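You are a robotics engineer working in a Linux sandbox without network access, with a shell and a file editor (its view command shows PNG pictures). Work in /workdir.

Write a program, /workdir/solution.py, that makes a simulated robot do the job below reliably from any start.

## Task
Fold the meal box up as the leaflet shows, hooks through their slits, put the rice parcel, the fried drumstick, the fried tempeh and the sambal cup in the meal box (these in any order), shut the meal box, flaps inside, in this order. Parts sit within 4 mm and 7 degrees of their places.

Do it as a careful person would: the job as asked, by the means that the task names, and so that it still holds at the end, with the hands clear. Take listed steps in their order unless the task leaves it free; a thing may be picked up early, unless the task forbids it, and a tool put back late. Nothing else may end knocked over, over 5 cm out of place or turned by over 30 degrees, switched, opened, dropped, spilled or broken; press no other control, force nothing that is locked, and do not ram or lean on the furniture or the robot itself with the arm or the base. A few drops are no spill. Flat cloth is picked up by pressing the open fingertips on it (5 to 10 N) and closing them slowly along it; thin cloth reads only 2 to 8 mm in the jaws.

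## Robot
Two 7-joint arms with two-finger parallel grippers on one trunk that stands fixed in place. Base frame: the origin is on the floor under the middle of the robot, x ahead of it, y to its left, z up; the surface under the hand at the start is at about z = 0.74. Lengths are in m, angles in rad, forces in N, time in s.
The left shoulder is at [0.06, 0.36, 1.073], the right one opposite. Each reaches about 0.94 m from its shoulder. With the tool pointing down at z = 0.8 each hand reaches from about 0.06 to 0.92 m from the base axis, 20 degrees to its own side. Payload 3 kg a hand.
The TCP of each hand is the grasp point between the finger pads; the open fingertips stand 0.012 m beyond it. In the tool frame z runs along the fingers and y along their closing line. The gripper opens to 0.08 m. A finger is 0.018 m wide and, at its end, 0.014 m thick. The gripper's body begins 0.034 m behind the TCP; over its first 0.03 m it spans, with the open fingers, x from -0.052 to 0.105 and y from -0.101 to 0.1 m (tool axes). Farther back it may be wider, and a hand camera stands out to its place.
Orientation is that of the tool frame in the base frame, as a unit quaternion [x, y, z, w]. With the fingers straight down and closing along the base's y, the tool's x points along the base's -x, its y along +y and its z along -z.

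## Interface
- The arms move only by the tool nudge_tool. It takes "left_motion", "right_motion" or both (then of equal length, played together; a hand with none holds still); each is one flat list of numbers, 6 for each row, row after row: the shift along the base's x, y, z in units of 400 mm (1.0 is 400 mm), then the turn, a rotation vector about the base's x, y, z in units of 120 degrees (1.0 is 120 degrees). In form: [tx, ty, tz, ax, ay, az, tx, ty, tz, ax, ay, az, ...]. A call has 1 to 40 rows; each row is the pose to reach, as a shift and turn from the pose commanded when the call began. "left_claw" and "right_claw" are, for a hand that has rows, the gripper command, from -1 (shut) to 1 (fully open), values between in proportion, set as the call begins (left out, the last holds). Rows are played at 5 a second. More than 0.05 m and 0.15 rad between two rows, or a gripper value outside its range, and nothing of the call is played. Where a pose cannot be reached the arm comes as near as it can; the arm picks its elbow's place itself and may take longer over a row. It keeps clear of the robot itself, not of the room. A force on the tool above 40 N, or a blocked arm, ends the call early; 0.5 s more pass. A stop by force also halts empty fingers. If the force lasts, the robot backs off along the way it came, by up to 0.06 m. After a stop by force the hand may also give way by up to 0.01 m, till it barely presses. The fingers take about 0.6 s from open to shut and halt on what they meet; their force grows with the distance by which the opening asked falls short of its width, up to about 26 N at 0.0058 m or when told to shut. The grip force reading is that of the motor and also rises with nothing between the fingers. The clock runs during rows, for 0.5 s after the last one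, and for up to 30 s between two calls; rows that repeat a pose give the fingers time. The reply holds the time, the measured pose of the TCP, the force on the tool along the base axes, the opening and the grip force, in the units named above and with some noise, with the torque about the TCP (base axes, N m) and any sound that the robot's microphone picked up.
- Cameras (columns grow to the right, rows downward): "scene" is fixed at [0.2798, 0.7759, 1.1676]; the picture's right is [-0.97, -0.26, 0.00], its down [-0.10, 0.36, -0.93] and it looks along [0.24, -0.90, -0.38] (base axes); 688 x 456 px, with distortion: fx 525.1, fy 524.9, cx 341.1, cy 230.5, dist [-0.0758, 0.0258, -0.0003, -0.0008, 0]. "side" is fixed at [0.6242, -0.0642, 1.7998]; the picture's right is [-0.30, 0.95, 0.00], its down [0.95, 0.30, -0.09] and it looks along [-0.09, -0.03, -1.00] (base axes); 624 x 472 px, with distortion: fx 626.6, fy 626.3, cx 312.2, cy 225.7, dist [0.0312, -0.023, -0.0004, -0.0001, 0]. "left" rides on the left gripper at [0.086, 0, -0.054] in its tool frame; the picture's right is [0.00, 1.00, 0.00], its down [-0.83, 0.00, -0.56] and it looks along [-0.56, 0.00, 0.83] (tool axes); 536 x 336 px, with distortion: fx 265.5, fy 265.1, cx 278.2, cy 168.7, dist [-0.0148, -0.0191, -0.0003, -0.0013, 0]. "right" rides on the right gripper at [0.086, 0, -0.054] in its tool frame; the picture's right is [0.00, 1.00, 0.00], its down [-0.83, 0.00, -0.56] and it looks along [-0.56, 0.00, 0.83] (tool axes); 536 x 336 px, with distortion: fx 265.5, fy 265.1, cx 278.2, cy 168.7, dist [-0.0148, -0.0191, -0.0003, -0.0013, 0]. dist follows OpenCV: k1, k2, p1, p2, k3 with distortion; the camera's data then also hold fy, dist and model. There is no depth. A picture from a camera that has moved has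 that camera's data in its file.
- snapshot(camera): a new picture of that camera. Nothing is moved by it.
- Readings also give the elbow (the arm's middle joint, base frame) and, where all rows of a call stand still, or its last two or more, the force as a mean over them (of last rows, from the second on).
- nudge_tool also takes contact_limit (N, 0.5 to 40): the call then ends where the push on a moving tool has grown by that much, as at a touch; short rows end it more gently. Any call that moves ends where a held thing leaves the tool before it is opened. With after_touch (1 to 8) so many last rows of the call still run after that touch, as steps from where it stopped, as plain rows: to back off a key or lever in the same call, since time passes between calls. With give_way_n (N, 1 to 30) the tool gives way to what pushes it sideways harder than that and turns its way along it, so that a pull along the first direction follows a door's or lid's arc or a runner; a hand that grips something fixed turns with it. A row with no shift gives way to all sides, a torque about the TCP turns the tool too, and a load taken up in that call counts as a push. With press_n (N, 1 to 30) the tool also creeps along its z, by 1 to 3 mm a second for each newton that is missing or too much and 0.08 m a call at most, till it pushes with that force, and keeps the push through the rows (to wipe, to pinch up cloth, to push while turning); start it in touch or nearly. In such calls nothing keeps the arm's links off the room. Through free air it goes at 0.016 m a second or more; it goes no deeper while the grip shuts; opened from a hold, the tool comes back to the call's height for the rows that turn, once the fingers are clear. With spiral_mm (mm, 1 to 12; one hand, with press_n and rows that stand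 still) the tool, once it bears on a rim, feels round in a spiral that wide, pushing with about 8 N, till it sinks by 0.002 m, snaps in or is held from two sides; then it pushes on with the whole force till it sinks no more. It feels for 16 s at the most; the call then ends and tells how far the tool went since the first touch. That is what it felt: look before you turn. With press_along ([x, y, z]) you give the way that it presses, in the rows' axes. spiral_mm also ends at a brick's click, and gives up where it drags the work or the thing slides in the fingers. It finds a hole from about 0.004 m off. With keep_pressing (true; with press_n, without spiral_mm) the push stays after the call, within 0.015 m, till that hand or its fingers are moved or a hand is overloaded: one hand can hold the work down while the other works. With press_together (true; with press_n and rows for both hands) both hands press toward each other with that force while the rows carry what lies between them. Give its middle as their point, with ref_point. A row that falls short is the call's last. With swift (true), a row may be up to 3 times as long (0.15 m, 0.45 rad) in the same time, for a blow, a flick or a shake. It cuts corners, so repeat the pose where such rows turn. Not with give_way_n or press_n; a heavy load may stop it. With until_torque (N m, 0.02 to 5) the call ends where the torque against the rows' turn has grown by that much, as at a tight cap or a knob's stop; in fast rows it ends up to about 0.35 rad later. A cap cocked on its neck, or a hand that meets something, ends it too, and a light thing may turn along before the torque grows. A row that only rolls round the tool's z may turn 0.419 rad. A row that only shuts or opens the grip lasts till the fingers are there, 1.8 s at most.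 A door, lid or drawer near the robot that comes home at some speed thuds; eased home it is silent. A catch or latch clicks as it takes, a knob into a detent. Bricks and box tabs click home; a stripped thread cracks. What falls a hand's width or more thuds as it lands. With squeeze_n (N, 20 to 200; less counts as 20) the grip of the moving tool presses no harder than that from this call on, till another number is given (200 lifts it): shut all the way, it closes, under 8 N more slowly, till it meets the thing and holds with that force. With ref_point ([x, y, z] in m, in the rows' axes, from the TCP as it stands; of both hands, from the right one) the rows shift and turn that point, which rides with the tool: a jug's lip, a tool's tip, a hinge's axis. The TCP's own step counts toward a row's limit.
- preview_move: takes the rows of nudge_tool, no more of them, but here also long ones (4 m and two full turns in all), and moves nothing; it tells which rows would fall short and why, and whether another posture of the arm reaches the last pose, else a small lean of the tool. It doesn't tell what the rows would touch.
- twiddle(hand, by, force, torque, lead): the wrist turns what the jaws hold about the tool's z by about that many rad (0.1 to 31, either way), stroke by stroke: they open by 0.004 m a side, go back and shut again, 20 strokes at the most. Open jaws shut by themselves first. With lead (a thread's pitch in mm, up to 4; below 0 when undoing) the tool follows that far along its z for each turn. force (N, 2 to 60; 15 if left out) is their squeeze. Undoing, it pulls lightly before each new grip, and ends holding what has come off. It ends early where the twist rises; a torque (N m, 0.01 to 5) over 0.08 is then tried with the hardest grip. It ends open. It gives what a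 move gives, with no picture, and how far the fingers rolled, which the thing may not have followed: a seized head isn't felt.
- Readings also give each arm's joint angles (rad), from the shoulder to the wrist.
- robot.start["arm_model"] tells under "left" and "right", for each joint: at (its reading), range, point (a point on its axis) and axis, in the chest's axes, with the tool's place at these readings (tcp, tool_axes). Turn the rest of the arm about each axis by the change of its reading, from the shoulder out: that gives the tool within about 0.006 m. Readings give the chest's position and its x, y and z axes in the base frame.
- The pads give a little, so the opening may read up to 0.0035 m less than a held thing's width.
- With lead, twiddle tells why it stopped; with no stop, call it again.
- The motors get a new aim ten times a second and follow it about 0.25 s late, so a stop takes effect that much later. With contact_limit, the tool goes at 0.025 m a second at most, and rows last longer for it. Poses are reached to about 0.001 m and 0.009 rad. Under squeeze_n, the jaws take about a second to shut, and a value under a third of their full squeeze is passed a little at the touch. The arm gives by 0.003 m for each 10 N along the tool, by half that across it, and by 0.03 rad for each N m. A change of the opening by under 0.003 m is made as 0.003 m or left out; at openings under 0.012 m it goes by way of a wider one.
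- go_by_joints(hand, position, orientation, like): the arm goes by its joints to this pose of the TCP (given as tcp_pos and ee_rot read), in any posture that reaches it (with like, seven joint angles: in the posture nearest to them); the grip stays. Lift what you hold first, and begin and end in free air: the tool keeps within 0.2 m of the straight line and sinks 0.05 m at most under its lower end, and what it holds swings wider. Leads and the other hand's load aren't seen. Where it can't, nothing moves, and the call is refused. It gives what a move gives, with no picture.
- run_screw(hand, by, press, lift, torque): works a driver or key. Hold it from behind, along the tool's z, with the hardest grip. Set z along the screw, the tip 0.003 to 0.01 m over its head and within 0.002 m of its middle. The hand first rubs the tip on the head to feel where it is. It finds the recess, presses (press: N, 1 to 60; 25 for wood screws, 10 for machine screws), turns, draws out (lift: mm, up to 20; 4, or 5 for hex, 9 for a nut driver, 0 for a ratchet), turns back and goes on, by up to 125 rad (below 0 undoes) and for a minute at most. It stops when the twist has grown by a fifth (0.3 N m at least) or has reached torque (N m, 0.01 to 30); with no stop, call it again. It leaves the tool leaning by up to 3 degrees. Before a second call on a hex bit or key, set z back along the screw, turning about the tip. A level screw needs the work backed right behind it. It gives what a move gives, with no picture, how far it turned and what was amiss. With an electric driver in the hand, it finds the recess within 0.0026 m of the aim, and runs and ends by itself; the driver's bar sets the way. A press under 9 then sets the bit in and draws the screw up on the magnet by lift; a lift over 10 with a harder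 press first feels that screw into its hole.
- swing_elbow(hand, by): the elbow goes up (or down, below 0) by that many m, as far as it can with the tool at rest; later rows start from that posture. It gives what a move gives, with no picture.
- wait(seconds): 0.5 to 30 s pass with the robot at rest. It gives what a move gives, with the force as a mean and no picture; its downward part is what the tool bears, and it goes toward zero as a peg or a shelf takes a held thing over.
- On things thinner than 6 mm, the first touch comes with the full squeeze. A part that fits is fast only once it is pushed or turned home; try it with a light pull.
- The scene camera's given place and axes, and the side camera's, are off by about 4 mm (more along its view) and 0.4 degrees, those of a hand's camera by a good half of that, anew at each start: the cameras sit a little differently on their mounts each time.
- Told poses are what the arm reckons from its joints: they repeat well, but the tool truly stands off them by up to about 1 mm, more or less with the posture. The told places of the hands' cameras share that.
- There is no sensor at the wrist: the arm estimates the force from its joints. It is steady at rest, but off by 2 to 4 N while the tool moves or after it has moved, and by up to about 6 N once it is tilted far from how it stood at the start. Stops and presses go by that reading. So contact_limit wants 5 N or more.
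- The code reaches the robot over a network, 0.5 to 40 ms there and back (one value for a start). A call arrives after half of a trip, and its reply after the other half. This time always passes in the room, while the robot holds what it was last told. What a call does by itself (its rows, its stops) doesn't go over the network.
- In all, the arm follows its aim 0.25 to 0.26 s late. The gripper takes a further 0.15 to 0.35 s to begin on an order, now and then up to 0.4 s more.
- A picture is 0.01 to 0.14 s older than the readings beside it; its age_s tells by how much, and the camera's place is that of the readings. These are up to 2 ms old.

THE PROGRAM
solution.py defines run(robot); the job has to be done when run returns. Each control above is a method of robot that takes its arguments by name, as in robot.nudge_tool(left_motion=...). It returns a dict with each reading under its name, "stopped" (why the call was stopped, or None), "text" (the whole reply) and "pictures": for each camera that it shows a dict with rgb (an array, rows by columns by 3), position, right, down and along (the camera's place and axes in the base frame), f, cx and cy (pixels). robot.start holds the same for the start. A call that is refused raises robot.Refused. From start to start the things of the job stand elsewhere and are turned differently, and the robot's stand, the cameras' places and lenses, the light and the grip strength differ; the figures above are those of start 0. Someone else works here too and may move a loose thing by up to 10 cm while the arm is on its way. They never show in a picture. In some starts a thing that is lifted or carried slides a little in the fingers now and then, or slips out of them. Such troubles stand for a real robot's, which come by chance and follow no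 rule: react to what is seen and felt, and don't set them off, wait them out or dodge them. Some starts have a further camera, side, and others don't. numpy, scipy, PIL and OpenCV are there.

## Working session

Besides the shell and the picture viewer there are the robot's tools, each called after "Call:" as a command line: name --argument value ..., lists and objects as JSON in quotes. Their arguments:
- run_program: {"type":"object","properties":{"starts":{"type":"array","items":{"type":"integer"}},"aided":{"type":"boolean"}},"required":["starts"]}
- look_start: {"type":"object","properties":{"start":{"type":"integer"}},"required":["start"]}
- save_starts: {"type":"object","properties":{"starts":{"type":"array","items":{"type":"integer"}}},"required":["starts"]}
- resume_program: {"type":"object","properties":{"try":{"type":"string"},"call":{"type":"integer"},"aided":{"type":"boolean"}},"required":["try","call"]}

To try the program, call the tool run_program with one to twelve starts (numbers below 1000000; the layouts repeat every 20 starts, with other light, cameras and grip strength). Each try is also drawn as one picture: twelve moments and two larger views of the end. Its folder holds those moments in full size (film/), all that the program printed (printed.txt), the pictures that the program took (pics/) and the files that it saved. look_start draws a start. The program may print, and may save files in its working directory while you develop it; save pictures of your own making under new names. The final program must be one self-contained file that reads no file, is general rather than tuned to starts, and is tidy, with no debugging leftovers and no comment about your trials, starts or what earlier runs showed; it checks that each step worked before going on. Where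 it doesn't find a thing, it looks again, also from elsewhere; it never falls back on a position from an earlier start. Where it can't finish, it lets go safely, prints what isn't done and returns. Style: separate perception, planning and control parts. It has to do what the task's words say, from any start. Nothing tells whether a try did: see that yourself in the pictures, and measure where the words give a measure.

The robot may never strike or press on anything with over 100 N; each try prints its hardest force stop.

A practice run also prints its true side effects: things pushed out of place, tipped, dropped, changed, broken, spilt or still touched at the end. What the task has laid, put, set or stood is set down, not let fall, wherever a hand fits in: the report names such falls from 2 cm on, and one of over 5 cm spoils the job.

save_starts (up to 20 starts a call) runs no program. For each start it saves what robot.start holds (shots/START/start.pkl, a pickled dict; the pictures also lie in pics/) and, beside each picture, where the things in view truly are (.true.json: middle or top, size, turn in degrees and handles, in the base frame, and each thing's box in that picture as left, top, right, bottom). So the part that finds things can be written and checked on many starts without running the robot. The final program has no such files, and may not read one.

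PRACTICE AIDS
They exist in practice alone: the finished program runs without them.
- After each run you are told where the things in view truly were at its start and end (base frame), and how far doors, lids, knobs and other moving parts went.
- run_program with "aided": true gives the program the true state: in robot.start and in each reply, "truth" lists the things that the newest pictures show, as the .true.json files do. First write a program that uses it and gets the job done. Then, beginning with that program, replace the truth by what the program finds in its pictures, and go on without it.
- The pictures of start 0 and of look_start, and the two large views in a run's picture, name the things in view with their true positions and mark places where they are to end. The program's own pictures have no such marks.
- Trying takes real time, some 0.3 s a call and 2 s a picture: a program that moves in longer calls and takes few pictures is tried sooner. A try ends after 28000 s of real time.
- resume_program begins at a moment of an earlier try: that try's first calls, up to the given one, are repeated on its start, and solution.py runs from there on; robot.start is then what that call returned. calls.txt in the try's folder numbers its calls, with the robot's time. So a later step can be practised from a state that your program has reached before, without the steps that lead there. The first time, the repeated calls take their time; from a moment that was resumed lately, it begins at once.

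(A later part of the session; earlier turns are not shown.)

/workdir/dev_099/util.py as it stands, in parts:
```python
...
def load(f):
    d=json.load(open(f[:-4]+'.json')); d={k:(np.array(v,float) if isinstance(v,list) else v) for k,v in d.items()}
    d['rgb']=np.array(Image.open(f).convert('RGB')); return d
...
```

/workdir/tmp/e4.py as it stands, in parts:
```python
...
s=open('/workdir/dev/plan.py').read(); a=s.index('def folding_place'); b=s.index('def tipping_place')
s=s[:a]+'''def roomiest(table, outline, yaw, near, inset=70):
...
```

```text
truly, parts that move: meal box back left hook turns from 90 (shut) to 0 (open) degrees: 0 at the start, -0.2 to 172 on the way, 89.5 at the end; meal box back left corner tab turns from 90 (shut) to 0 (open) degrees: 0 at the start, -0.1 to 123.1 on the way, 89.6 at the end; meal box left wall turns from 90 (shut) to 0 (open) degrees: 0 at the start, 0 to 168.4 on the way, 89.6 at the end; meal box front left hook turns from 90 (shut) to 0 (open) degrees: 0 at the start, -0.1 to 172 on the way, 89.4 at the end; meal box left lid wing turns from 90 (shut) to 0 (open) degrees: 0 at the start, -0.9 to 172 on the way, 92.7 at the end; meal box front left corner tab turns from 90 (shut) to 0 (open) degrees: 0 at the start, -0.1 to 90.6 on the way, 89.6 at the end; meal box front right hook turns from 90 (shut) to 0 (open) degrees: 0 at the start, -0.1 to 172 on the way, 89.3 at the end; meal box front right corner tab turns from 90 (shut) to 0 (open) degrees: 0 at the start, -0.1 to 90.7 on the way, 89.8 at the end
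The meal box is folded, filled and shut.

start 364: the program ran to its end; ended at 912 s after 533 calls; force stops 0; side effects: none; picture: runs/099_start364/film.png
truly, at the start (base frame, m): meal box middle [0.52, 0.014, 0.741], turned -58.0 degrees; rice parcel middle [0.53, -0.273, 0.76], turned -97.0 degrees; meal box inside top [0.52, 0.014, 0.741], turned -58.0 degrees; fried drumstick middle [0.525, 0.302, 0.759], turned -111.0 degrees; fried tempeh middle [0.437, 0.327, 0.753], turned -125.0 degrees; sambal cup middle [0.435, -0.268, 0.757], turned -93.0 degrees; yellow tray middle [0.496, 0.3, 0.746], turned -119.0 degrees; meal box left lid wing middle [0.615, 0.187, 0.741], turned to 0.0 degrees (shut 90.0, open 0.0); pink tray middle [0.49, -0.271, 0.746], turned -93.0 degrees; meal box front right hook middle [0.528, -0.141, 0.741], turned to 0.0 degrees (shut 90.0, open 0.0); meal box back left hook middle [0.512, 0.169, 0.741], turned to 0.0 degrees (shut 90.0, open 0.0); meal box back left corner tab middle [0.534, 0.152, 0.741], turned to 0.0 degrees (shut 90.0, open 0.0); meal box front right corner tab middle [0.506, -0.124, 0.741], turned to 0.0 degrees (shut 90.0, open 0.0); meal box right wall middle [0.583, -0.085, 0.741], turned to 0.0 degrees (shut 90.0, open 0.0); meal box tuck flap middle [0.726, 0.145, 0.741], turned to 0.0 degrees (shut 90.0, open 0.0); meal box lid middle [0.666, 0.107, 0.741], turned to -0.0 degrees (shut 90.0, open 0.0)
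truly, at the end (base frame, m): meal box middle [0.442, -0.004, 0.741], turned -92.0 degrees; rice parcel middle [0.453, -0.056, 0.757], turned -98.0 degrees; meal box inside top [0.442, -0.004, 0.741], turned -92.0 degrees; fried drumstick middle [0.441, 0.049, 0.756], turned 72.0 degrees; fried tempeh middle [0.469, -0.005, 0.75], turned 179.0 degrees; sambal cup middle [0.415, -0.011, 0.754], turned -130.0 degrees; meal box right lid wing middle [0.441, -0.09, 0.789], turned to 92.4 degrees (shut 90.0, open 0.0); meal box left lid wing middle [0.447, 0.081, 0.789], turned to 93.3 degrees (shut 90.0, open 0.0); meal box right wall middle [0.438, -0.093, 0.77], turned to 89.6 degrees (shut 90.0, open 0.0); meal box left wall middle [0.445, 0.084, 0.77], turned to 89.7 degrees (shut 90.0, open 0.0); meal box back right corner tab middle [0.478, -0.096, 0.768], turned to 89.7 degrees (shut 90.0, open 0.0); meal box back left corner tab middle [0.485, 0.084, 0.768], turned to 89.7 degrees (shut 90.0, open 0.0); meal box front right corner tab middle [0.399, -0.093, 0.768], turned to 90.0 degrees (shut 90.0, open 0.0); meal box front left corner tab middle [0.405, 0.087, 0.768], turned to 89.6 degrees (shut 90.0, open 0.0); meal box back right hook middle [0.457, -0.09, 0.76], turned to 89.9 degrees (shut 90.0, open 0.0); meal box back left hook middle [0.463, 0.08, 0.76], turned to 89.7 degrees (shut 90.0, open 0.0)
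truly, parts that move: meal box left lid wing turns from 90 (shut) to 0 (open) degrees: 0 at the start, -0.3 to 172 on the way, 93.3 at the end; meal box front right hook turns from 90 (shut) to 0 (open) degrees: 0 at the start, -0.2 to 172 on the way, 89.9 at the end; meal box back left hook turns from 90 (shut) to 0 (open) degrees: 0 at the start, -0.2 to 172 on the way, 89.7 at the end; meal box back left corner tab turns from 90 (shut) to 0 (open) degrees: 0 at the start, -0.2 to 124.3 on the way, 89.7 at the end; meal box front right corner tab turns from 90 (shut) to 0 (open) degrees: 0 at the start, -0.2 to 90.6 on the way, 90 at the end; meal box right wall turns from 90 (shut) to 0 (open) degrees: 0 at the start, 0 to 167.8 on the way, 89.6 at the end; meal box tuck flap turns from 90 (shut) to 0 (open) degrees: 0 at the start, -0.6 to 112.9 on the way, 86.9 at the end; meal box lid turns from 90 (shut) to 0 (open) degrees: -0 at the start, -3 to 90.3 on the way, 90.3 at the end
The meal box is folded, filled and shut.

start 366: the program ran to its end; ended at 912 s after 525 calls; force stops 0; side effects: none; picture: runs/099_start366/film.png
truly, at the start (base frame, m): meal box middle [0.503, -0.11, 0.741], turned -127.0 degrees; rice parcel middle [0.648, -0.543, 0.76], turned -67.0 degrees; meal box inside top [0.503, -0.11, 0.741], turned -127.0 degrees; fried drumstick middle [0.545, 0.187, 0.759], turned -76.0 degrees; fried tempeh middle [0.459, 0.158, 0.753], turned -90.0 degrees; sambal cup middle [0.563, -0.586, 0.757], turned -63.0 degrees; meal box right lid wing middle [0.583, -0.29, 0.741], turned to 0.0 degrees (shut 90.0, open 0.0); meal box back right hook middle [0.482, -0.263, 0.741], turned to 0.0 degrees (shut 90.0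, open 0.0); meal box back right corner tab middle [0.505, -0.248, 0.741], turned to 0.0 degrees (shut 90.0, open 0.0); pink tray middle [0.612, -0.561, 0.746], turned -63.0 degrees; meal box left wall middle [0.573, -0.016, 0.741], turned to 0.0 degrees (shut 90.0, open 0.0); meal box front left hook middle [0.523, 0.044, 0.741], turned to 0.0 degrees (shut 90.0, open 0.0); meal box front left corner tab middle [0.5, 0.029, 0.741], turned to 0.0 degrees (shut 90.0, open 0.0); meal box back left hook middle [0.645, -0.048, 0.741], turned to 0.0 degrees (shut 90.0, open 0.0); meal box back left corner tab middle [0.637, -0.074, 0.741], turned to 0.0 degrees (shut 90.0, open 0.0); meal box right wall middle [0.432, -0.203, 0.741], turned to 0.0 degrees (shut 90.0, open 0.0)
truly, at the end (base frame, m): meal box middle [0.44, -0.117, 0.741], turned -89.0 degrees; rice parcel middle [0.458, -0.167, 0.757], turned -88.0 degrees; meal box inside top [0.44, -0.117, 0.741], turned -89.0 degrees; fried drumstick middle [0.442, -0.076, 0.756], turned 73.0 degrees; fried tempeh middle [0.462, -0.118, 0.75], turned 0.0 degrees; sambal cup middle [0.411, -0.127, 0.754], turned -51.0 degrees; meal box left lid wing middle [0.442, -0.031, 0.788], turned to 92.0 degrees (shut 90.0, open 0.0); meal box right lid wing middle [0.444, -0.202, 0.788], turned to 93.3 degrees (shut 90.0, open 0.0); meal box left wall middle [0.439, -0.028, 0.77], turned to 89.6 degrees (shut 90.0, open 0.0); meal box right wall middle [0.441, -0.205, 0.77], turned to 89.9 degrees (shut 90.0, open 0.0); meal box back left corner tab middle [0.479, -0.026, 0.768], turned to 89.7 degrees (shut 90.0, open 0.0); meal box front left corner tab middle [0.399, -0.027, 0.768], turned to 89.7 degrees (shut 90.0, open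 0.0); meal box back right corner tab middle [0.481, -0.207, 0.768], turned to 89.7 degrees (shut 90.0, open 0.0); meal box front right corner tab middle [0.402, -0.208, 0.768], turned to 89.6 degrees (shut 90.0, open 0.0); meal box back left hook middle [0.458, -0.031, 0.76], turned to 90.3 degrees (shut 90.0, open 0.0); meal box front left hook middle [0.421, -0.032, 0.759], turned to 90.1 degrees (shut 90.0, open 0.0)
truly, parts that move: meal box right lid wing turns from 90 (shut) to 0 (open) degrees: 0 at the start, -0.3 to 172 on the way, 93.3 at the end; meal box back right hook turns from 90 (shut) to 0 (open) degrees: 0 at the start, -0.1 to 172 on the way, 90.6 at the end; meal box back right corner tab turns from 90 (shut) to 0 (open) degrees: 0 at the start, -0.2 to 125.8 on the way, 89.7 at the end; meal box left wall turns from 90 (shut) to 0 (open) degrees: 0 at the start, 0 to 167.9 on the way, 89.6 at the end; meal box front left hook turns from 90 (shut) to 0 (open) degrees: 0 at the start, -0.1 to 172 on the way, 90.1 at the end; meal box front left corner tab turns from 90 (shut) to 0 (open) degrees: 0 at the start, -0.2 to 90.6 on the way, 89.7 at the end; meal box back left hook turns from 90 (shut) to 0 (open) degrees: 0 at the start, -0.2 to 172 on the way, 90.3 at the end; meal box back left corner tab turns from 90 (shut) to 0 (open) degrees: 0 at the start, -0.2 to 121.7 on the way, 89.7 at the end
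The meal box is folded, filled and shut.

start 367: the program ran to its end; ended at 889 s after 524 calls; force stops 0; side effects: none; picture: runs/099_start367/film.png
truly, at the start (base frame, m): meal box middle [0.521, 0.113, 0.741], turned -158.0 degrees; rice parcel middle [0.526, -0.342, 0.76], turned 109.0 degrees; meal box inside top [0.521, 0.113, 0.741], turned -158.0 degrees; fried drumstick middle [0.643, 0.393, 0.759], turned 84.0 degrees; fried tempeh middle [0.735, 0.391, 0.753], turned 70.0 degrees; sambal cup middle [0.614, -0.305, 0.757], turned 113.0 degrees; yellow tray middle [0.671, 0.402, 0.746], turned 76.0 degrees; meal box front left corner tab middle [0.59, 0.233, 0.741], turned to 0.0 degrees (shut 90.0, open 0.0); meal box front left hook middle [0.618, 0.234, 0.741], turned to 0.0 degrees (shut 90.0, open 0.0); meal box front wall middle [0.488, 0.194, 0.741], turned to -0.0 degrees (shut 90.0, open 0.0); meal box tuck flap middle [0.611, -0.113, 0.741], turned to 0.0 degrees (shut 90.0, open 0.0); meal box left wall middle [0.629, 0.157, 0.741], turned to 0.0 degrees (shut 90.0, open 0.0); meal box lid middle [0.585, -0.048, 0.741], turned to -0.0 degrees (shut 90.0, open 0.0); meal box left lid wing middle [0.673, -0.012, 0.741], turned to 0.0 degrees (shut 90.0, open 0.0); meal box front right corner tab middle [0.388, 0.152, 0.741], turned to 0.0 degrees (shut 90.0, open 0.0); leaflet middle [0.881, 0.022, 0.873], turned -100.0 degrees
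truly, at the end (base frame, m): meal box middle [0.449, 0.005, 0.741], turned -90.0 degrees; rice parcel middle [0.468, -0.046, 0.757], turned 88.0 degrees; meal box inside top [0.449, 0.005, 0.741], turned -90.0 degrees; fried drumstick middle [0.451, 0.055, 0.756], turned 76.0 degrees; fried tempeh middle [0.48, 0.005, 0.75], turned 1.0 degrees; sambal cup middle [0.424, -0.005, 0.754], turned 94.0 degrees; meal box left lid wing middle [0.45, 0.09, 0.789], turned to 92.7 degrees (shut 90.0, open 0.0); meal box right lid wing middle [0.45, -0.08, 0.789], turned to 92.7 degrees (shut 90.0, open 0.0); meal box left wall middle [0.448, 0.093, 0.77], turned to 89.6 degrees (shut 90.0, open 0.0); meal box right wall middle [0.449, -0.083, 0.77], turned to 89.9 degrees (shut 90.0, open 0.0); meal box back right corner tab middle [0.489, -0.085, 0.768], turned to 89.7 degrees (shut 90.0, open 0.0); meal box back left corner tab middle [0.488, 0.095, 0.768], turned to 89.7 degrees (shut 90.0, open 0.0); meal box front left corner tab middle [0.409, 0.095, 0.768], turned to 89.6 degrees (shut 90.0, open 0.0); meal box front right corner tab middle [0.409, -0.085, 0.768], turned to 89.6 degrees (shut 90.0, open 0.0); meal box back left hook middle [0.467, 0.09, 0.759], turned to 89.6 degrees (shut 90.0, open 0.0); meal box back right hook middle [0.467, -0.08, 0.759], turned to 90.1 degrees (shut 90.0, open 0.0)
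truly, parts that move: meal box front left corner tab turns from 90 (shut) to 0 (open) degrees: 0 at the start, -0.2 to 90.6 on the way, 89.6 at the end; meal box front left hook turns from 90 (shut) to 0 (open) degrees: 0 at the start, -0.3 to 172 on the way, 89.3 at the end; meal box front wall turns from 90 (shut) to 0 (open) degrees: -0 at the start, -0 to 90.5 on the way, 89.6 at the end; meal box tuck flap turns from 90 (shut) to 0 (open) degrees: 0 at the start, -0.5 to 112.2 on the way, 88.5 at the end; meal box left wall turns from 90 (shut) to 0 (open) degrees: 0 at the start, 0 to 168.4 on the way, 89.6 at the end; meal box lid turns from 90 (shut) to 0 (open) degrees: -0 at the start, -1.7 to 89.8 on the way, 89.8 at the end; meal box left lid wing turns from 90 (shut) to 0 (open) degrees: 0 at the start, -0.2 to 172 on the way, 92.7 at the end; meal box front right corner tab turns from 90 (shut) to 0 (open) degrees: 0 at the start, -0.2 to 90.6 on the way, 89.6 at the end
The meal box is folded, filled and shut.

start 369: the program ran to its end; ended at 873 s after 522 calls; force stops 0; side effects: none; picture: runs/099_start369/film.png
truly, at the start (base frame, m): meal box middle [0.482, -0.117, 0.741], turned 46.0 degrees; rice parcel middle [0.585, -0.518, 0.76], turned -169.0 degrees; meal box inside top [0.482, -0.117, 0.741], turned 46.0 degrees; fried drumstick middle [0.442, 0.351, 0.759], turned 15.0 degrees; fried tempeh middle [0.473, 0.265, 0.753], turned 1.0 degrees; sambal cup middle [0.56, -0.427, 0.757], turned -165.0 degrees; pink tray middle [0.575, -0.48, 0.746], turned -165.0 degrees; meal box front left hook middle [0.442, -0.267, 0.741], turned to 0.0 degrees (shut 90.0, open 0.0); meal box front left corner tab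 middle [0.467, -0.254, 0.741], turned to 0.0 degrees (shut 90.0, open 0.0); meal box back right hook middle [0.522, 0.033, 0.741], turned to 0.0 degrees (shut 90.0, open 0.0); meal box back right corner tab middle [0.497, 0.021, 0.741], turned to 0.0 degrees (shut 90.0, open 0.0); meal box right wall middle [0.564, -0.033, 0.741], turned to 0.0 degrees (shut 90.0, open 0.0); meal box left wall middle [0.4, -0.201, 0.741], turned to 0.0 degrees (shut 90.0, open 0.0); leaflet middle [0.763, -0.118, 0.873], turned -86.0 degrees; meal box front wall middle [0.544, -0.177, 0.741], turned to -0.0 degrees (shut 90.0, open 0.0); meal box right lid wing middle [0.425, 0.072, 0.741], turned to 0.0 degrees (shut 90.0, open 0.0)
truly, at the end (base frame, m): meal box middle [0.436, 0.001, 0.741], turned -90.0 degrees; rice parcel middle [0.452, -0.048, 0.757], turned -92.0 degrees; meal box inside top [0.436, 0.001, 0.741], turned -90.0 degrees; fried drumstick middle [0.439, 0.054, 0.756], turned 72.0 degrees; fried tempeh middle [0.457, 0.0, 0.75], turned -2.0 degrees; sambal cup middle [0.409, -0.004, 0.754], turned -172.0 degrees; meal box right lid wing middle [0.437, -0.084, 0.789], turned to 93.3 degrees (shut 90.0, open 0.0); meal box left lid wing middle [0.439, 0.087, 0.789], turned to 92.3 degrees (shut 90.0, open 0.0); meal box right wall middle [0.435, -0.087, 0.77], turned to 89.8 degrees (shut 90.0, open 0.0); meal box left wall middle [0.436, 0.09, 0.77], turned to 89.9 degrees (shut 90.0, open 0.0); meal box back right corner tab middle [0.475, -0.089, 0.768], turned to 89.6 degrees (shut 90.0, open 0.0); meal box back left corner tab middle [0.476, 0.091, 0.768], turned to 89.5 degrees (shut 90.0, open 0.0); meal box front right corner tab middle [0.395, -0.088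, 0.768], turned to 89.6 degrees (shut 90.0, open 0.0); meal box front left corner tab middle [0.396, 0.092, 0.768], turned to 89.6 degrees (shut 90.0, open 0.0); meal box back right hook middle [0.454, -0.084, 0.759], turned to 89.4 degrees (shut 90.0, open 0.0); meal box front right hook middle [0.416, -0.084, 0.76], turned to 89.7 degrees (shut 90.0, open 0.0)
truly, parts that move: meal box front left hook turns from 90 (shut) to 0 (open) degrees: 0 at the start, -0.1 to 172 on the way, 89.6 at the end; meal box front left corner tab turns from 90 (shut) to 0 (open) degrees: 0 at the start, -0.2 to 90.7 on the way, 89.6 at the end; meal box back right hook turns from 90 (shut) to 0 (open) degrees: 0 at the start, -0.2 to 172 on the way, 89.4 at the end; meal box back right corner tab turns from 90 (shut) to 0 (open) degrees: 0 at the start, -0.1 to 123.3 on the way, 89.6 at the end; meal box right wall turns from 90 (shut) to 0 (open) degrees: 0 at the start, 0 to 168.3 on the way, 89.8 at the end; meal box left wall turns from 90 (shut) to 0 (open) degrees: 0 at the start, 0 to 168.6 on the way, 89.9 at the end; meal box front wall turns from 90 (shut) to 0 (open) degrees: -0 at the start, -0.1 to 89.8 on the way, 88.7 at the end; meal box right lid wing turns from 90 (shut) to 0 (open) degrees: 0 at the start, 0 to 172 on the way, 93.3 at the end
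The meal box is folded, filled and shut.

start 371: the program ran to its end; ended at 899 s after 522 calls; force stops 0; side effects: none; picture: runs/099_start371/film.png
truly, at the start (base frame, m): meal box middle [0.545, -0.189, 0.741], turned -41.0 degrees; rice parcel middle [0.455, -0.44, 0.76], turned 71.0 degrees; meal box inside top [0.545, -0.189, 0.741], turned -41.0 degrees; fried drumstick middle [0.539, 0.202, 0.759], turned -50.0 degrees; fried tempeh middle [0.473, 0.138, 0.753], turned -64.0 degrees; sambal cup middle [0.547, -0.464, 0.757], turned 75.0 degrees; pink tray middle [0.494, -0.45, 0.746], turned 75.0 degrees; meal box back left hook middle [0.494, -0.042, 0.741], turned to 0.0 degrees (shut 90.0, open 0.0); meal box back left corner tab middle [0.52, -0.053, 0.741], turned to 0.0 degrees (shut 90.0, open 0.0); meal box left wall middle [0.457, -0.111, 0.741], turned to 0.0 degrees (shut 90.0, open 0.0); yellow tray middle [0.526, 0.176, 0.746], turned -58.0 degrees; meal box left lid wing middle [0.587, 0.004, 0.741], turned to 0.0 degrees (shut 90.0, open 0.0); meal box front right corner tab middle [0.57, -0.325, 0.741], turned to 0.0 degrees (shut 90.0, open 0.0); meal box front right hook middle [0.596, -0.335, 0.741], turned to 0.0 degrees (shut 90.0, open 0.0); meal box front left hook middle [0.393, -0.157, 0.741], turned to 0.0 degrees (shut 90.0, open 0.0); meal box front left corner tab middle [0.407, -0.181, 0.741], turned to 0.0 degrees (shut 90.0, open 0.0)
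truly, at the end (base frame, m): meal box middle [0.439, -0.132, 0.741], turned -90.0 degrees; rice parcel middle [0.454, -0.183, 0.757], turned 82.0 degrees; meal box inside top [0.439, -0.132, 0.741], turned -90.0 degrees; sambal cup middle [0.408, -0.141, 0.754], turned 74.0 degrees; meal box right lid wing middle [0.442, -0.217, 0.788], turned to 91.5 degrees (shut 90.0, open 0.0); meal box left lid wing middle [0.441, -0.046, 0.788], turned to 92.7 degrees (shut 90.0, open 0.0); meal box right wall middle [0.439, -0.22, 0.77], turned to 89.6 degrees (shut 90.0, open 0.0); meal box left wall middle [0.438, -0.043, 0.77], turned to 89.7 degrees (shut 90.0, open 0.0); meal box back right corner tab middle [0.479, -0.222, 0.768], turned to 89.7 degrees (shut 90.0, open 0.0); meal box back left corner tab middle [0.478, -0.041, 0.768], turned to 89.6 degrees (shut 90.0, open 0.0); meal box front right corner tab middle [0.399, -0.222, 0.768], turned to 89.5 degrees (shut 90.0, open 0.0); meal box front left corner tab middle [0.399, -0.041, 0.768], turned to 89.6 degrees (shut 90.0, open 0.0); meal box back right hook middle [0.458, -0.217, 0.759], turned to 89.9 degrees (shut 90.0, open 0.0); meal box back left hook middle [0.457, -0.046, 0.759], turned to 89.8 degrees (shut 90.0, open 0.0); meal box front right hook middle [0.421, -0.217, 0.759], turned to 89.1 degrees (shut 90.0, open 0.0); meal box front left hook middle [0.42, -0.046, 0.759], turned to 89.8 degrees (shut 90.0, open 0.0)
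truly, parts that move: meal box back left hook turns from 90 (shut) to 0 (open) degrees: 0 at the start, -0.3 to 172 on the way, 89.8 at the end; meal box back left corner tab turns from 90 (shut) to 0 (open) degrees: 0 at the start, -0.2 to 123.2 on the way, 89.6 at the end; meal box left wall turns from 90 (shut) to 0 (open) degrees: 0 at the start, 0 to 168.3 on the way, 89.7 at the end; meal box left lid wing turns from 90 (shut) to 0 (open) degrees: 0 at the start, -0.4 to 172 on the way, 92.7 at the end; meal box front right corner tab turns from 90 (shut) to 0 (open) degrees: 0 at the start, -0.2 to 90.6 on the way, 89.5 at the end; meal box front right hook turns from 90 (shut) to 0 (open) degrees: 0 at the start, -0.1 to 172 on the way, 89.1 at the end; meal box front left hook turns from 90 (shut) to 0 (open) degrees: 0 at the start, -0.2 to 172 on the way, 89.8 at the end; meal box front left corner tab turns from 90 (shut) to 0 (open) degrees: 0 at the start, -0.1 to 90.6 on the way, 89.6 at the end
The meal box is folded, filled and shut.

start 374: the program ran to its end; ended at 933 s after 544 calls; force stops 0; side effects: none; picture: runs/099_start374/film.png
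truly, at the start (base frame, m): meal box middle [0.523, -0.043, 0.741], turned -129.0 degrees; rice parcel middle [0.665, -0.368, 0.76], turned -56.0 degrees; meal box inside top [0.523, -0.043, 0.741], turned -129.0 degrees; fried drumstick middle [0.559, 0.288, 0.759], turned 57.0 degrees; fried tempeh middle [0.64, 0.245, 0.753], turned 43.0 degrees; sambal cup middle [0.591, -0.427, 0.757], turned -52.0 degrees; yellow tray middle [0.587, 0.284, 0.746], turned 49.0 degrees; meal box front left hook middle [0.549, 0.11, 0.741], turned to 0.0 degrees (shut 90.0, open 0.0); meal box front left corner tab middle [0.526, 0.095, 0.741], turned to 0.0 degrees (shut 90.0, open 0.0); meal box left wall middle [0.597, 0.048, 0.741], turned to 0.0 degrees (shut 90.0, open 0.0); meal box back left hook middle [0.667, 0.013, 0.741], turned to 0.0 degrees (shut 90.0, open 0.0); meal box back right hook middle [0.496, -0.196, 0.741], turned to 0.0 degrees (shut 90.0, open 0.0); meal box back right corner tab middle [0.52, -0.181, 0.741], turned to 0.0 degrees (shut 90.0, open 0.0); meal box back left corner tab middle [0.658, -0.013, 0.741], turned to 0.0 degrees (shut 90.0, open 0.0); meal box right wall middle [0.448, -0.134, 0.741], turned to 0.0 degrees (shut 90.0, open 0.0); meal box right lid wing middle [0.596, -0.226, 0.741], turned to 0.0 degrees (shut 90.0, open 0.0)
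truly, at the end (base frame, m): meal box middle [0.484, -0.013, 0.741], turned -90.0 degrees; rice parcel middle [0.5, -0.064, 0.757], turned -93.0 degrees; meal box inside top [0.484, -0.013, 0.741], turned -90.0 degrees; fried drumstick middle [0.488, 0.038, 0.756], turned 75.0 degrees; fried tempeh middle [0.512, -0.015, 0.75], turned -1.0 degrees; sambal cup middle [0.459, -0.021, 0.754], turned -73.0 degrees; meal box right lid wing middle [0.487, -0.099, 0.79], turned to 92.2 degrees (shut 90.0, open 0.0); meal box left lid wing middle [0.486, 0.072, 0.79], turned to 92.4 degrees (shut 90.0, open 0.0); meal box right wall middle [0.485, -0.102, 0.77], turned to 89.8 degrees (shut 90.0, open 0.0); meal box left wall middle [0.484, 0.075, 0.77], turned to 89.7 degrees (shut 90.0, open 0.0); meal box back right corner tab middle [0.525, -0.104, 0.768], turned to 89.6 degrees (shut 90.0, open 0.0); meal box back left corner tab middle [0.524, 0.077, 0.768], turned to 89.7 degrees (shut 90.0, open 0.0); meal box front right corner tab middle [0.445, -0.104, 0.768], turned to 89.8 degrees (shut 90.0, open 0.0); meal box front left corner tab middle [0.444, 0.077, 0.768], turned to 89.6 degrees (shut 90.0, open 0.0); meal box front right hook middle [0.466, -0.099, 0.759], turned to 89.8 degrees (shut 90.0, open 0.0); meal box back left hook middle [0.502, 0.072, 0.759], turned to 89.5 degrees (shut 90.0, open 0.0)
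truly, parts that move: meal box front left hook turns from 90 (shut) to 0 (open) degrees: 0 at the start, -0.1 to 172 on the way, 90 at the end; meal box front left corner tab turns from 90 (shut) to 0 (open) degrees: 0 at the start, -0.2 to 90.6 on the way, 89.6 at the end; meal box left wall turns from 90 (shut) to 0 (open) degrees: 0 at the start, 0 to 168.2 on the way, 89.7 at the end; meal box back left hook turns from 90 (shut) to 0 (open) degrees: 0 at the start, -0.1 to 172 on the way, 89.5 at the end; meal box back right hook turns from 90 (shut) to 0 (open) degrees: 0 at the start, -0.2 to 172 on the way, 90 at the end; meal box back right corner tab turns from 90 (shut) to 0 (open) degrees: 0 at the start, -0.1 to 122.1 on the way, 89.6 at the end; meal box back left corner tab turns from 90 (shut) to 0 (open) degrees: 0 at the start, -0.2 to 124.8 on the way, 89.7 at the end; meal box right wall turns from 90 (shut) to 0 (open) degrees: 0 at the start, 0 to 168.4 on the way, 89.8 at the end
The meal box is folded, filled and shut.

start 375: the program ran to its end; ended at 1000 s after 575 calls; force stops 0; side effects: none; picture: runs/099_start375/film.png
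truly, at the start (base frame, m): meal box middle [0.553, -0.203, 0.741], turned -106.0 degrees; rice parcel middle [0.658, -0.466, 0.76], turned 67.0 degrees; meal box inside top [0.553, -0.203, 0.741], turned -106.0 degrees; fried drumstick middle [0.722, 0.155, 0.759], turned -38.0 degrees; fried tempeh middle [0.671, 0.078, 0.753], turned -52.0 degrees; sambal cup middle [0.748, -0.497, 0.757], turned 71.0 degrees; meal box front left hook middle [0.519, -0.052, 0.741], turned to 0.0 degrees (shut 90.0, open 0.0); meal box right wall middle [0.52, -0.316, 0.741], turned to 0.0 degrees (shut 90.0, open 0.0); meal box back right hook middle [0.588, -0.354, 0.741], turned to 0.0 degrees (shut 90.0, open 0.0); meal box front left corner tab middle [0.502, -0.075, 0.741], turned to 0.0 degrees (shut 90.0, open 0.0); meal box front right hook middle [0.442, -0.311, 0.741], turned to 0.0 degrees (shut 90.0, open 0.0); meal box back right corner tab middle [0.604, -0.332, 0.741], turned to 0.0 degrees (shut 90.0, open 0.0); meal box front right corner tab middle [0.441, -0.283, 0.741], turned to 0.0 degrees (shut 90.0, open 0.0); meal box left wall middle [0.587, -0.091, 0.741], turned to 0.0 degrees (shut 90.0, open 0.0); meal box right lid wing middle [0.692, -0.344, 0.741], turned to 0.0 degrees (shut 90.0, open 0.0); meal box back wall middle [0.637, -0.228, 0.741], turned to -0.0 degrees (shut 90.0, open 0.0)
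truly, at the end (base frame, m): meal box middle [0.534, -0.152, 0.741], turned -89.0 degrees; rice parcel middle [0.554, -0.198, 0.757], turned 87.0 degrees; meal box inside top [0.534, -0.152, 0.741], turned -89.0 degrees; fried drumstick middle [0.54, -0.101, 0.756], turned 79.0 degrees; fried tempeh middle [0.564, -0.151, 0.75], turned 2.0 degrees; sambal cup middle [0.505, -0.162, 0.754], turned 59.0 degrees; meal box left lid wing middle [0.535, -0.067, 0.787], turned to 92.8 degrees (shut 90.0, open 0.0); meal box right lid wing middle [0.537, -0.237, 0.787], turned to 92.5 degrees (shut 90.0, open 0.0); meal box left wall middle [0.533, -0.063, 0.77], turned to 89.6 degrees (shut 90.0, open 0.0); meal box right wall middle [0.535, -0.24, 0.77], turned to 89.8 degrees (shut 90.0, open 0.0); meal box back left corner tab middle [0.572, -0.061, 0.768], turned to 89.6 degrees (shut 90.0, open 0.0); meal box front left corner tab middle [0.493, -0.062, 0.768], turned to 89.7 degrees (shut 90.0, open 0.0); meal box back right corner tab middle [0.575, -0.242, 0.768], turned to 89.6 degrees (shut 90.0, open 0.0); meal box front right corner tab middle [0.495, -0.243, 0.768], turned to 89.5 degrees (shut 90.0, open 0.0); meal box back left hook middle [0.551, -0.066, 0.759], turned to 90.7 degrees (shut 90.0, open 0.0); meal box back right hook middle [0.553, -0.237, 0.759], turned to 90.4 degrees (shut 90.0, open 0.0)
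truly, parts that move: meal box front left hook turns from 90 (shut) to 0 (open) degrees: 0 at the start, -0.2 to 172 on the way, 90.4 at the end; meal box right wall turns from 90 (shut) to 0 (open) degrees: 0 at the start, 0 to 168.7 on the way, 89.8 at the end; meal box back right hook turns from 90 (shut) to 0 (open) degrees: 0 at the start, -0.3 to 172 on the way, 90.4 at the end; meal box front left corner tab turns from 90 (shut) to 0 (open) degrees: 0 at the start, -0.2 to 90.7 on the way, 89.7 at the end; meal box front right hook turns from 90 (shut) to 0 (open) degrees: 0 at the start, -0.3 to 172 on the way, 90.1 at the end; meal box back right corner tab turns from 90 (shut) to 0 (open) degrees: 0 at the start, -0.2 to 124.3 on the way, 89.6 at the end; meal box front right corner tab turns from 90 (shut) to 0 (open) degrees: 0 at the start, -0.2 to 90.6 on the way, 89.5 at the end; meal box left wall turns from 90 (shut) to 0 (open) degrees: 0 at the start, 0 to 168.3 on the way, 89.6 at the end
The meal box is folded, filled and shut.

start 378: the program ran to its end; ended at 878 s after 522 calls; force stops 0; side effects: none; picture: runs/099_start378/film.png
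truly, at the start (base frame, m): meal box middle [0.575, 0.042, 0.741], turned -175.0 degrees; rice parcel middle [0.651, -0.338, 0.76], turned -12.0 degrees; meal box inside top [0.575, 0.042, 0.741], turned -175.0 degrees; fried drumstick middle [0.789, 0.307, 0.759], turned -7.0 degrees; fried tempeh middle [0.785, 0.215, 0.753], turned -21.0 degrees; sambal cup middle [0.637, -0.432, 0.757], turned -8.0 degrees; meal box front wall middle [0.568, 0.128, 0.741], turned to -0.0 degrees (shut 90.0, open 0.0); meal box front left corner tab middle [0.676, 0.137, 0.741], turned to 0.0 degrees (shut 90.0, open 0.0); meal box front left hook middle [0.703, 0.13, 0.741], turned to 0.0 degrees (shut 90.0, open 0.0); meal box tuck flap middle [0.597, -0.201, 0.741], turned to 0.0 degrees (shut 90.0, open 0.0); yellow tray middle [0.797, 0.279, 0.746], turned -15.0 degrees; meal box lid middle [0.591, -0.131, 0.741], turned to -0.0 degrees (shut 90.0, open 0.0); meal box front right corner tab middle [0.459, 0.117, 0.741], turned to 0.0 degrees (shut 90.0, open 0.0); meal box left lid wing middle [0.686, -0.122, 0.741], turned to 0.0 degrees (shut 90.0, open 0.0); meal box right lid wing middle [0.495, -0.139, 0.741], turned to 0.0 degrees (shut 90.0, open 0.0); meal box front right hook middle [0.434, 0.106, 0.741], turned to 0.0 degrees (shut 90.0, open 0.0)
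truly, at the end (base frame, m): meal box middle [0.486, 0.002, 0.741], turned -90.0 degrees; rice parcel middle [0.504, -0.049, 0.757], turned -93.0 degrees; meal box inside top [0.486, 0.002, 0.741], turned -90.0 degrees; fried drumstick middle [0.489, 0.055, 0.756], turned 78.0 degrees; fried tempeh middle [0.514, 0.001, 0.75], turned 1.0 degrees; sambal cup middle [0.459, -0.006, 0.754], turned -29.0 degrees; meal box left lid wing middle [0.489, 0.088, 0.788], turned to 93.0 degrees (shut 90.0, open 0.0); meal box right lid wing middle [0.488, -0.083, 0.788], turned to 92.6 degrees (shut 90.0, open 0.0); meal box left wall middle [0.487, 0.091, 0.77], turned to 89.9 degrees (shut 90.0, open 0.0); meal box right wall middle [0.486, -0.086, 0.77], turned to 89.6 degrees (shut 90.0, open 0.0); meal box back left corner tab middle [0.527, 0.092, 0.768], turned to 89.6 degrees (shut 90.0, open 0.0); meal box back right corner tab middle [0.526, -0.088, 0.768], turned to 89.6 degrees (shut 90.0, open 0.0); meal box front left corner tab middle [0.447, 0.093, 0.768], turned to 89.9 degrees (shut 90.0, open 0.0); meal box front right corner tab middle [0.446, -0.088, 0.768], turned to 89.7 degrees (shut 90.0, open 0.0); meal box back left hook middle [0.506, 0.088, 0.76], turned to 90.4 degrees (shut 90.0, open 0.0); meal box front left hook middle [0.469, 0.088, 0.759], turned to 90.0 degrees (shut 90.0, open 0.0)
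truly, parts that move: meal box front wall turns from 90 (shut) to 0 (open) degrees: -0 at the start, -0.1 to 90.5 on the way, 89.7 at the end; meal box front left corner tab turns from 90 (shut) to 0 (open) degrees: 0 at the start, -0.2 to 90.7 on the way, 89.9 at the end; meal box front left hook turns from 90 (shut) to 0 (open) degrees: 0 at the start, -0.2 to 172 on the way, 90 at the end; meal box tuck flap turns from 90 (shut) to 0 (open) degrees: 0 at the start, -0.4 to 113.6 on the way, 86.2 at the end; meal box lid turns from 90 (shut) to 0 (open) degrees: -0 at the start, -2 to 91.2 on the way, 91.2 at the end; meal box front right corner tab turns from 90 (shut) to 0 (open) degrees: 0 at the start, -0.2 to 90.7 on the way, 89.7 at the end; meal box left lid wing turns from 90 (shut) to 0 (open) degrees: 0 at the start, 0 to 172 on the way, 93 at the end; meal box right lid wing turns from 90 (shut) to 0 (open) degrees: 0 at the start, 0 to 172 on the way, 92.6 at the end
The meal box is folded, filled and shut.

start 379: the program ran to its end; ended at 927 s after 544 calls; force stops 0; side effects: none; picture: runs/099_start379/film.png
truly, at the start (base frame, m): meal box middle [0.587, 0.01, 0.741], turned -104.0 degrees; rice parcel middle [0.615, -0.447, 0.76], turned -138.0 degrees; meal box inside top [0.587, 0.01, 0.741], turned -104.0 degrees; fried drumstick middle [0.546, 0.283, 0.759], turned 61.0 degrees; fried tempeh middle [0.63, 0.246, 0.753], turned 47.0 degrees; sambal cup middle [0.547, -0.381, 0.757], turned -134.0 degrees; pink tray middle [0.587, -0.419, 0.746], turned -134.0 degrees; meal box back right hook middle [0.628, -0.14, 0.741], turned to 0.0 degrees (shut 90.0, open 0.0); meal box front left hook middle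 [0.546, 0.16, 0.741], turned to 0.0 degrees (shut 90.0, open 0.0); yellow tray middle [0.575, 0.281, 0.746], turned 53.0 degrees; meal box back right corner tab middle [0.643, -0.116, 0.741], turned to 0.0 degrees (shut 90.0, open 0.0); meal box front left corner tab middle [0.53, 0.136, 0.741], turned to 0.0 degrees (shut 90.0, open 0.0); meal box right wall middle [0.559, -0.104, 0.741], turned to 0.0 degrees (shut 90.0, open 0.0); meal box right lid wing middle [0.731, -0.125, 0.741], turned to 0.0 degrees (shut 90.0, open 0.0); meal box left wall middle [0.615, 0.124, 0.741], turned to 0.0 degrees (shut 90.0, open 0.0); meal box front right hook middle [0.48, -0.103, 0.741], turned to 0.0 degrees (shut 90.0, open 0.0)
truly, at the end (base frame, m): meal box middle [0.489, -0.011, 0.741], turned -90.0 degrees; rice parcel middle [0.505, -0.06, 0.757], turned -91.0 degrees; meal box inside top [0.489, -0.011, 0.741], turned -90.0 degrees; fried drumstick middle [0.493, 0.041, 0.756], turned 80.0 degrees; fried tempeh middle [0.519, -0.011, 0.75], turned -1.0 degrees; sambal cup middle [0.46, -0.02, 0.754], turned -155.0 degrees; meal box left lid wing middle [0.491, 0.074, 0.788], turned to 92.9 degrees (shut 90.0, open 0.0); meal box right lid wing middle [0.492, -0.096, 0.788], turned to 92.6 degrees (shut 90.0, open 0.0); meal box left wall middle [0.489, 0.078, 0.77], turned to 89.7 degrees (shut 90.0, open 0.0); meal box right wall middle [0.49, -0.099, 0.77], turned to 89.8 degrees (shut 90.0, open 0.0); meal box back left corner tab middle [0.529, 0.08, 0.768], turned to 89.7 degrees (shut 90.0, open 0.0); meal box back right corner tab middle [0.53, -0.101, 0.768], turned to 89.7 degrees (shut 90.0, open 0.0); meal box front left corner tab middle [0.449,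 0.079, 0.768], turned to 89.8 degrees (shut 90.0, open 0.0); meal box front right corner tab middle [0.45, -0.101, 0.768], turned to 90.1 degrees (shut 90.0, open 0.0); meal box back left hook middle [0.507, 0.075, 0.759], turned to 90.0 degrees (shut 90.0, open 0.0); meal box front left hook middle [0.47, 0.074, 0.759], turned to 90.0 degrees (shut 90.0, open 0.0)
truly, parts that move: meal box back right hook turns from 90 (shut) to 0 (open) degrees: 0 at the start, -0.2 to 172 on the way, 90.1 at the end; meal box front left hook turns from 90 (shut) to 0 (open) degrees: 0 at the start, -0.2 to 172 on the way, 90 at the end; meal box back right corner tab turns from 90 (shut) to 0 (open) degrees: 0 at the start, -0.1 to 123.2 on the way, 89.7 at the end; meal box front left corner tab turns from 90 (shut) to 0 (open) degrees: 0 at the start, -0.1 to 90.7 on the way, 89.8 at the end; meal box right wall turns from 90 (shut) to 0 (open) degrees: 0 at the start, 0 to 168.9 on the way, 89.8 at the end; meal box right lid wing turns from 90 (shut) to 0 (open) degrees: 0 at the start, 0 to 172 on the way, 92.6 at the end; meal box left wall turns from 90 (shut) to 0 (open) degrees: 0 at the start, 0 to 168.6 on the way, 89.7 at the end; meal box front right hook turns from 90 (shut) to 0 (open) degrees: 0 at the start, -0.1 to 172 on the way, 90.1 at the end
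The meal box is folded, filled and shut.
```

```bash
cd /workdir; ls runs/099_start371 runs/099_start371/film; ls runs/099_start371/pics | tail -8; ls runs/099_start371/pics | wc -l; cat $(ls runs/099_start371/pics/*.json | tail -1) | head -c 600
```

```text
runs/099_start371:
calls.txt
film
film.png
pics
printed.txt
solution.py

runs/099_start371/film:
00_0s.png
01_35s.png
02_83s.png
03_110s.png
04_161s.png
05_209s.png
06_291s.png
07_365s.png
08_506s.png
09_627s.png
10_815s.png
11_899s.png
556_left.json
556_left.png
557_right.json
557_right.png
571_left.json
571_left.png
572_right.json
572_right.png
222
{"position": [0.4437, -0.3951, 1.039], "right": [-1.0, -0.0032, -0.001], "down": [-0.003, 0.7193, 0.6948], "along": [-0.0014, 0.6948, -0.7193], "f": 265.5, "cx": 278.2, "cy": 168.7, "fy": 265.1, "dist": [-0.0148, -0.0191, -0.0003, -0.0013, 0], "model": "radial", "age_s": 0.033}
```

View /workdir/runs/099_start371/film.png

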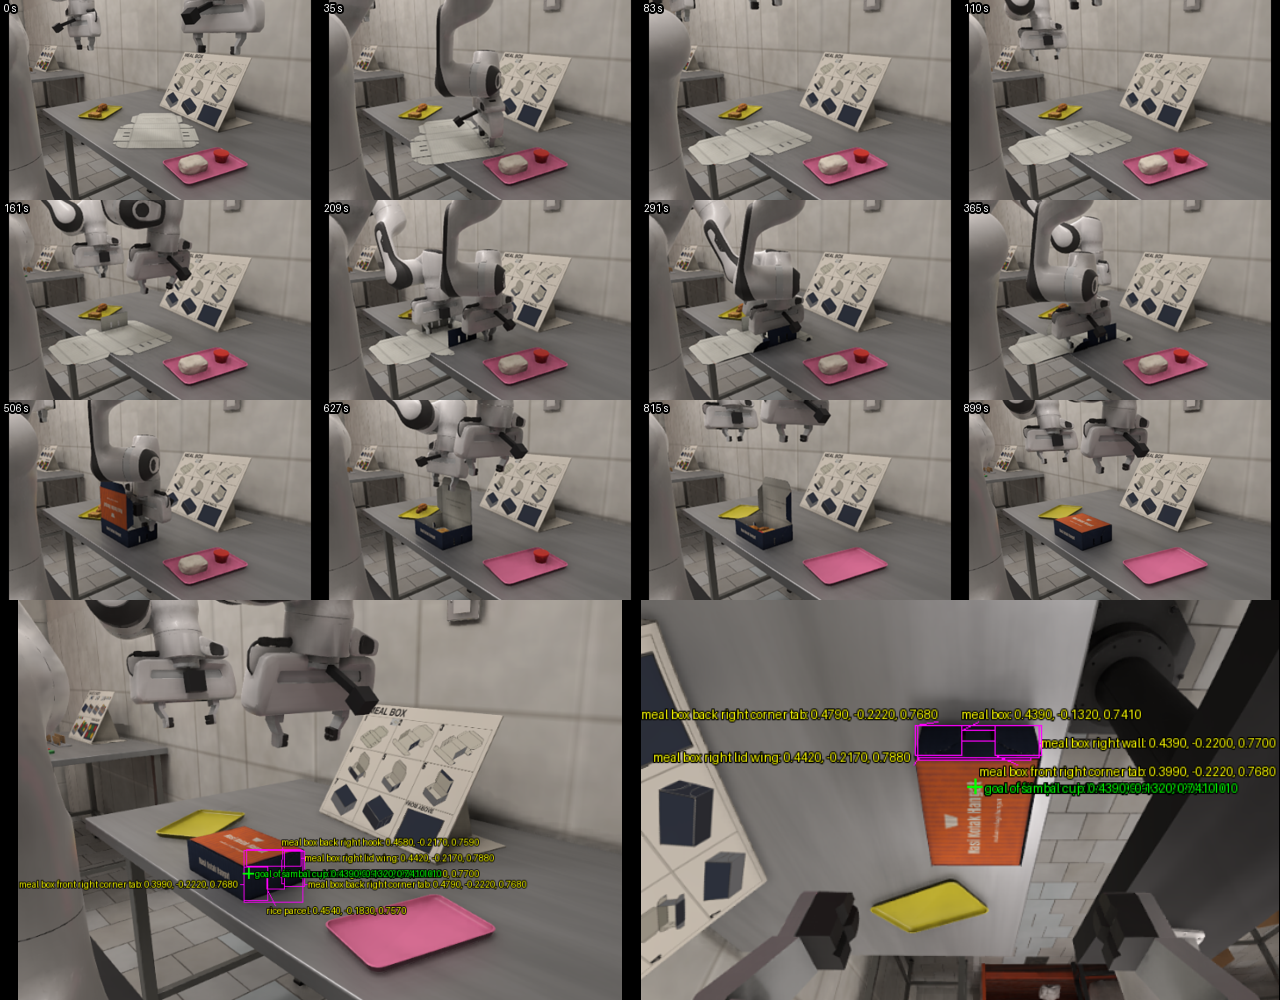

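```bash
cd /workdir; cat > tmp/ver.py <<'E'
import sys,glob,json,numpy as np,cv2
run=sys.argv[1]; A=[];B=[]
for d in sorted(glob.glob(f'/workdir/runs/{run}_*')):
    js=sorted(glob.glob(d+'/pics/*.json')); js=[j for j in js if 'true' not in j and ('left' in j or 'right' in j)]
    st=[j for j in js if (lambda c:abs(c['right'][1])>.98 and 0.97<c['position'][2]<1.02 and c['along'][0]>.2)(json.load(open(j)))]
    im=cv2.imread(st[-1][:-4]+'png')[40:300,130:430]; im=im.copy(); cv2.putText(im,d[-3:],(4,18),0,.6,(0,255,255),2); A.append(im)
    f=cv2.imread(sorted(glob.glob(d+'/film/*.png'))[-1]); h=cv2.cvtColor(f,cv2.COLOR_BGR2HSV)
    m=((h[...,0]>5)&(h[...,0]<14)&(h[...,1]>160)&(h[...,2]>90)).astype('u1'); n,l,s,c=cv2.connectedComponentsWithStats(cv2.morphologyEx(m,cv2.MORPH_OPEN,np.ones((5,5))))
    x,y=c[1+s[1:,4].argmax()]; im=cv2.resize(cv2.getRectSubPix(f,(170,130),(x,y+14)),(340,260),interpolation=cv2.INTER_CUBIC); im=(255*(im/255)**.6).astype('u1'); cv2.putText(im,d[-3:],(4,18),0,.6,(0,255,255),2); B.append(im)
for L,n in((A,'a'),(B,'b')):
    while len(L)%4: L.append(0*L[0])
    cv2.imwrite(f'/workdir/tmp/ver_{n}.png',np.vstack([np.hstack(L[i:i+4]) for i in range(0,len(L),4)]))
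E
python3 tmp/ver.py 099
```

```text
(no output)
```

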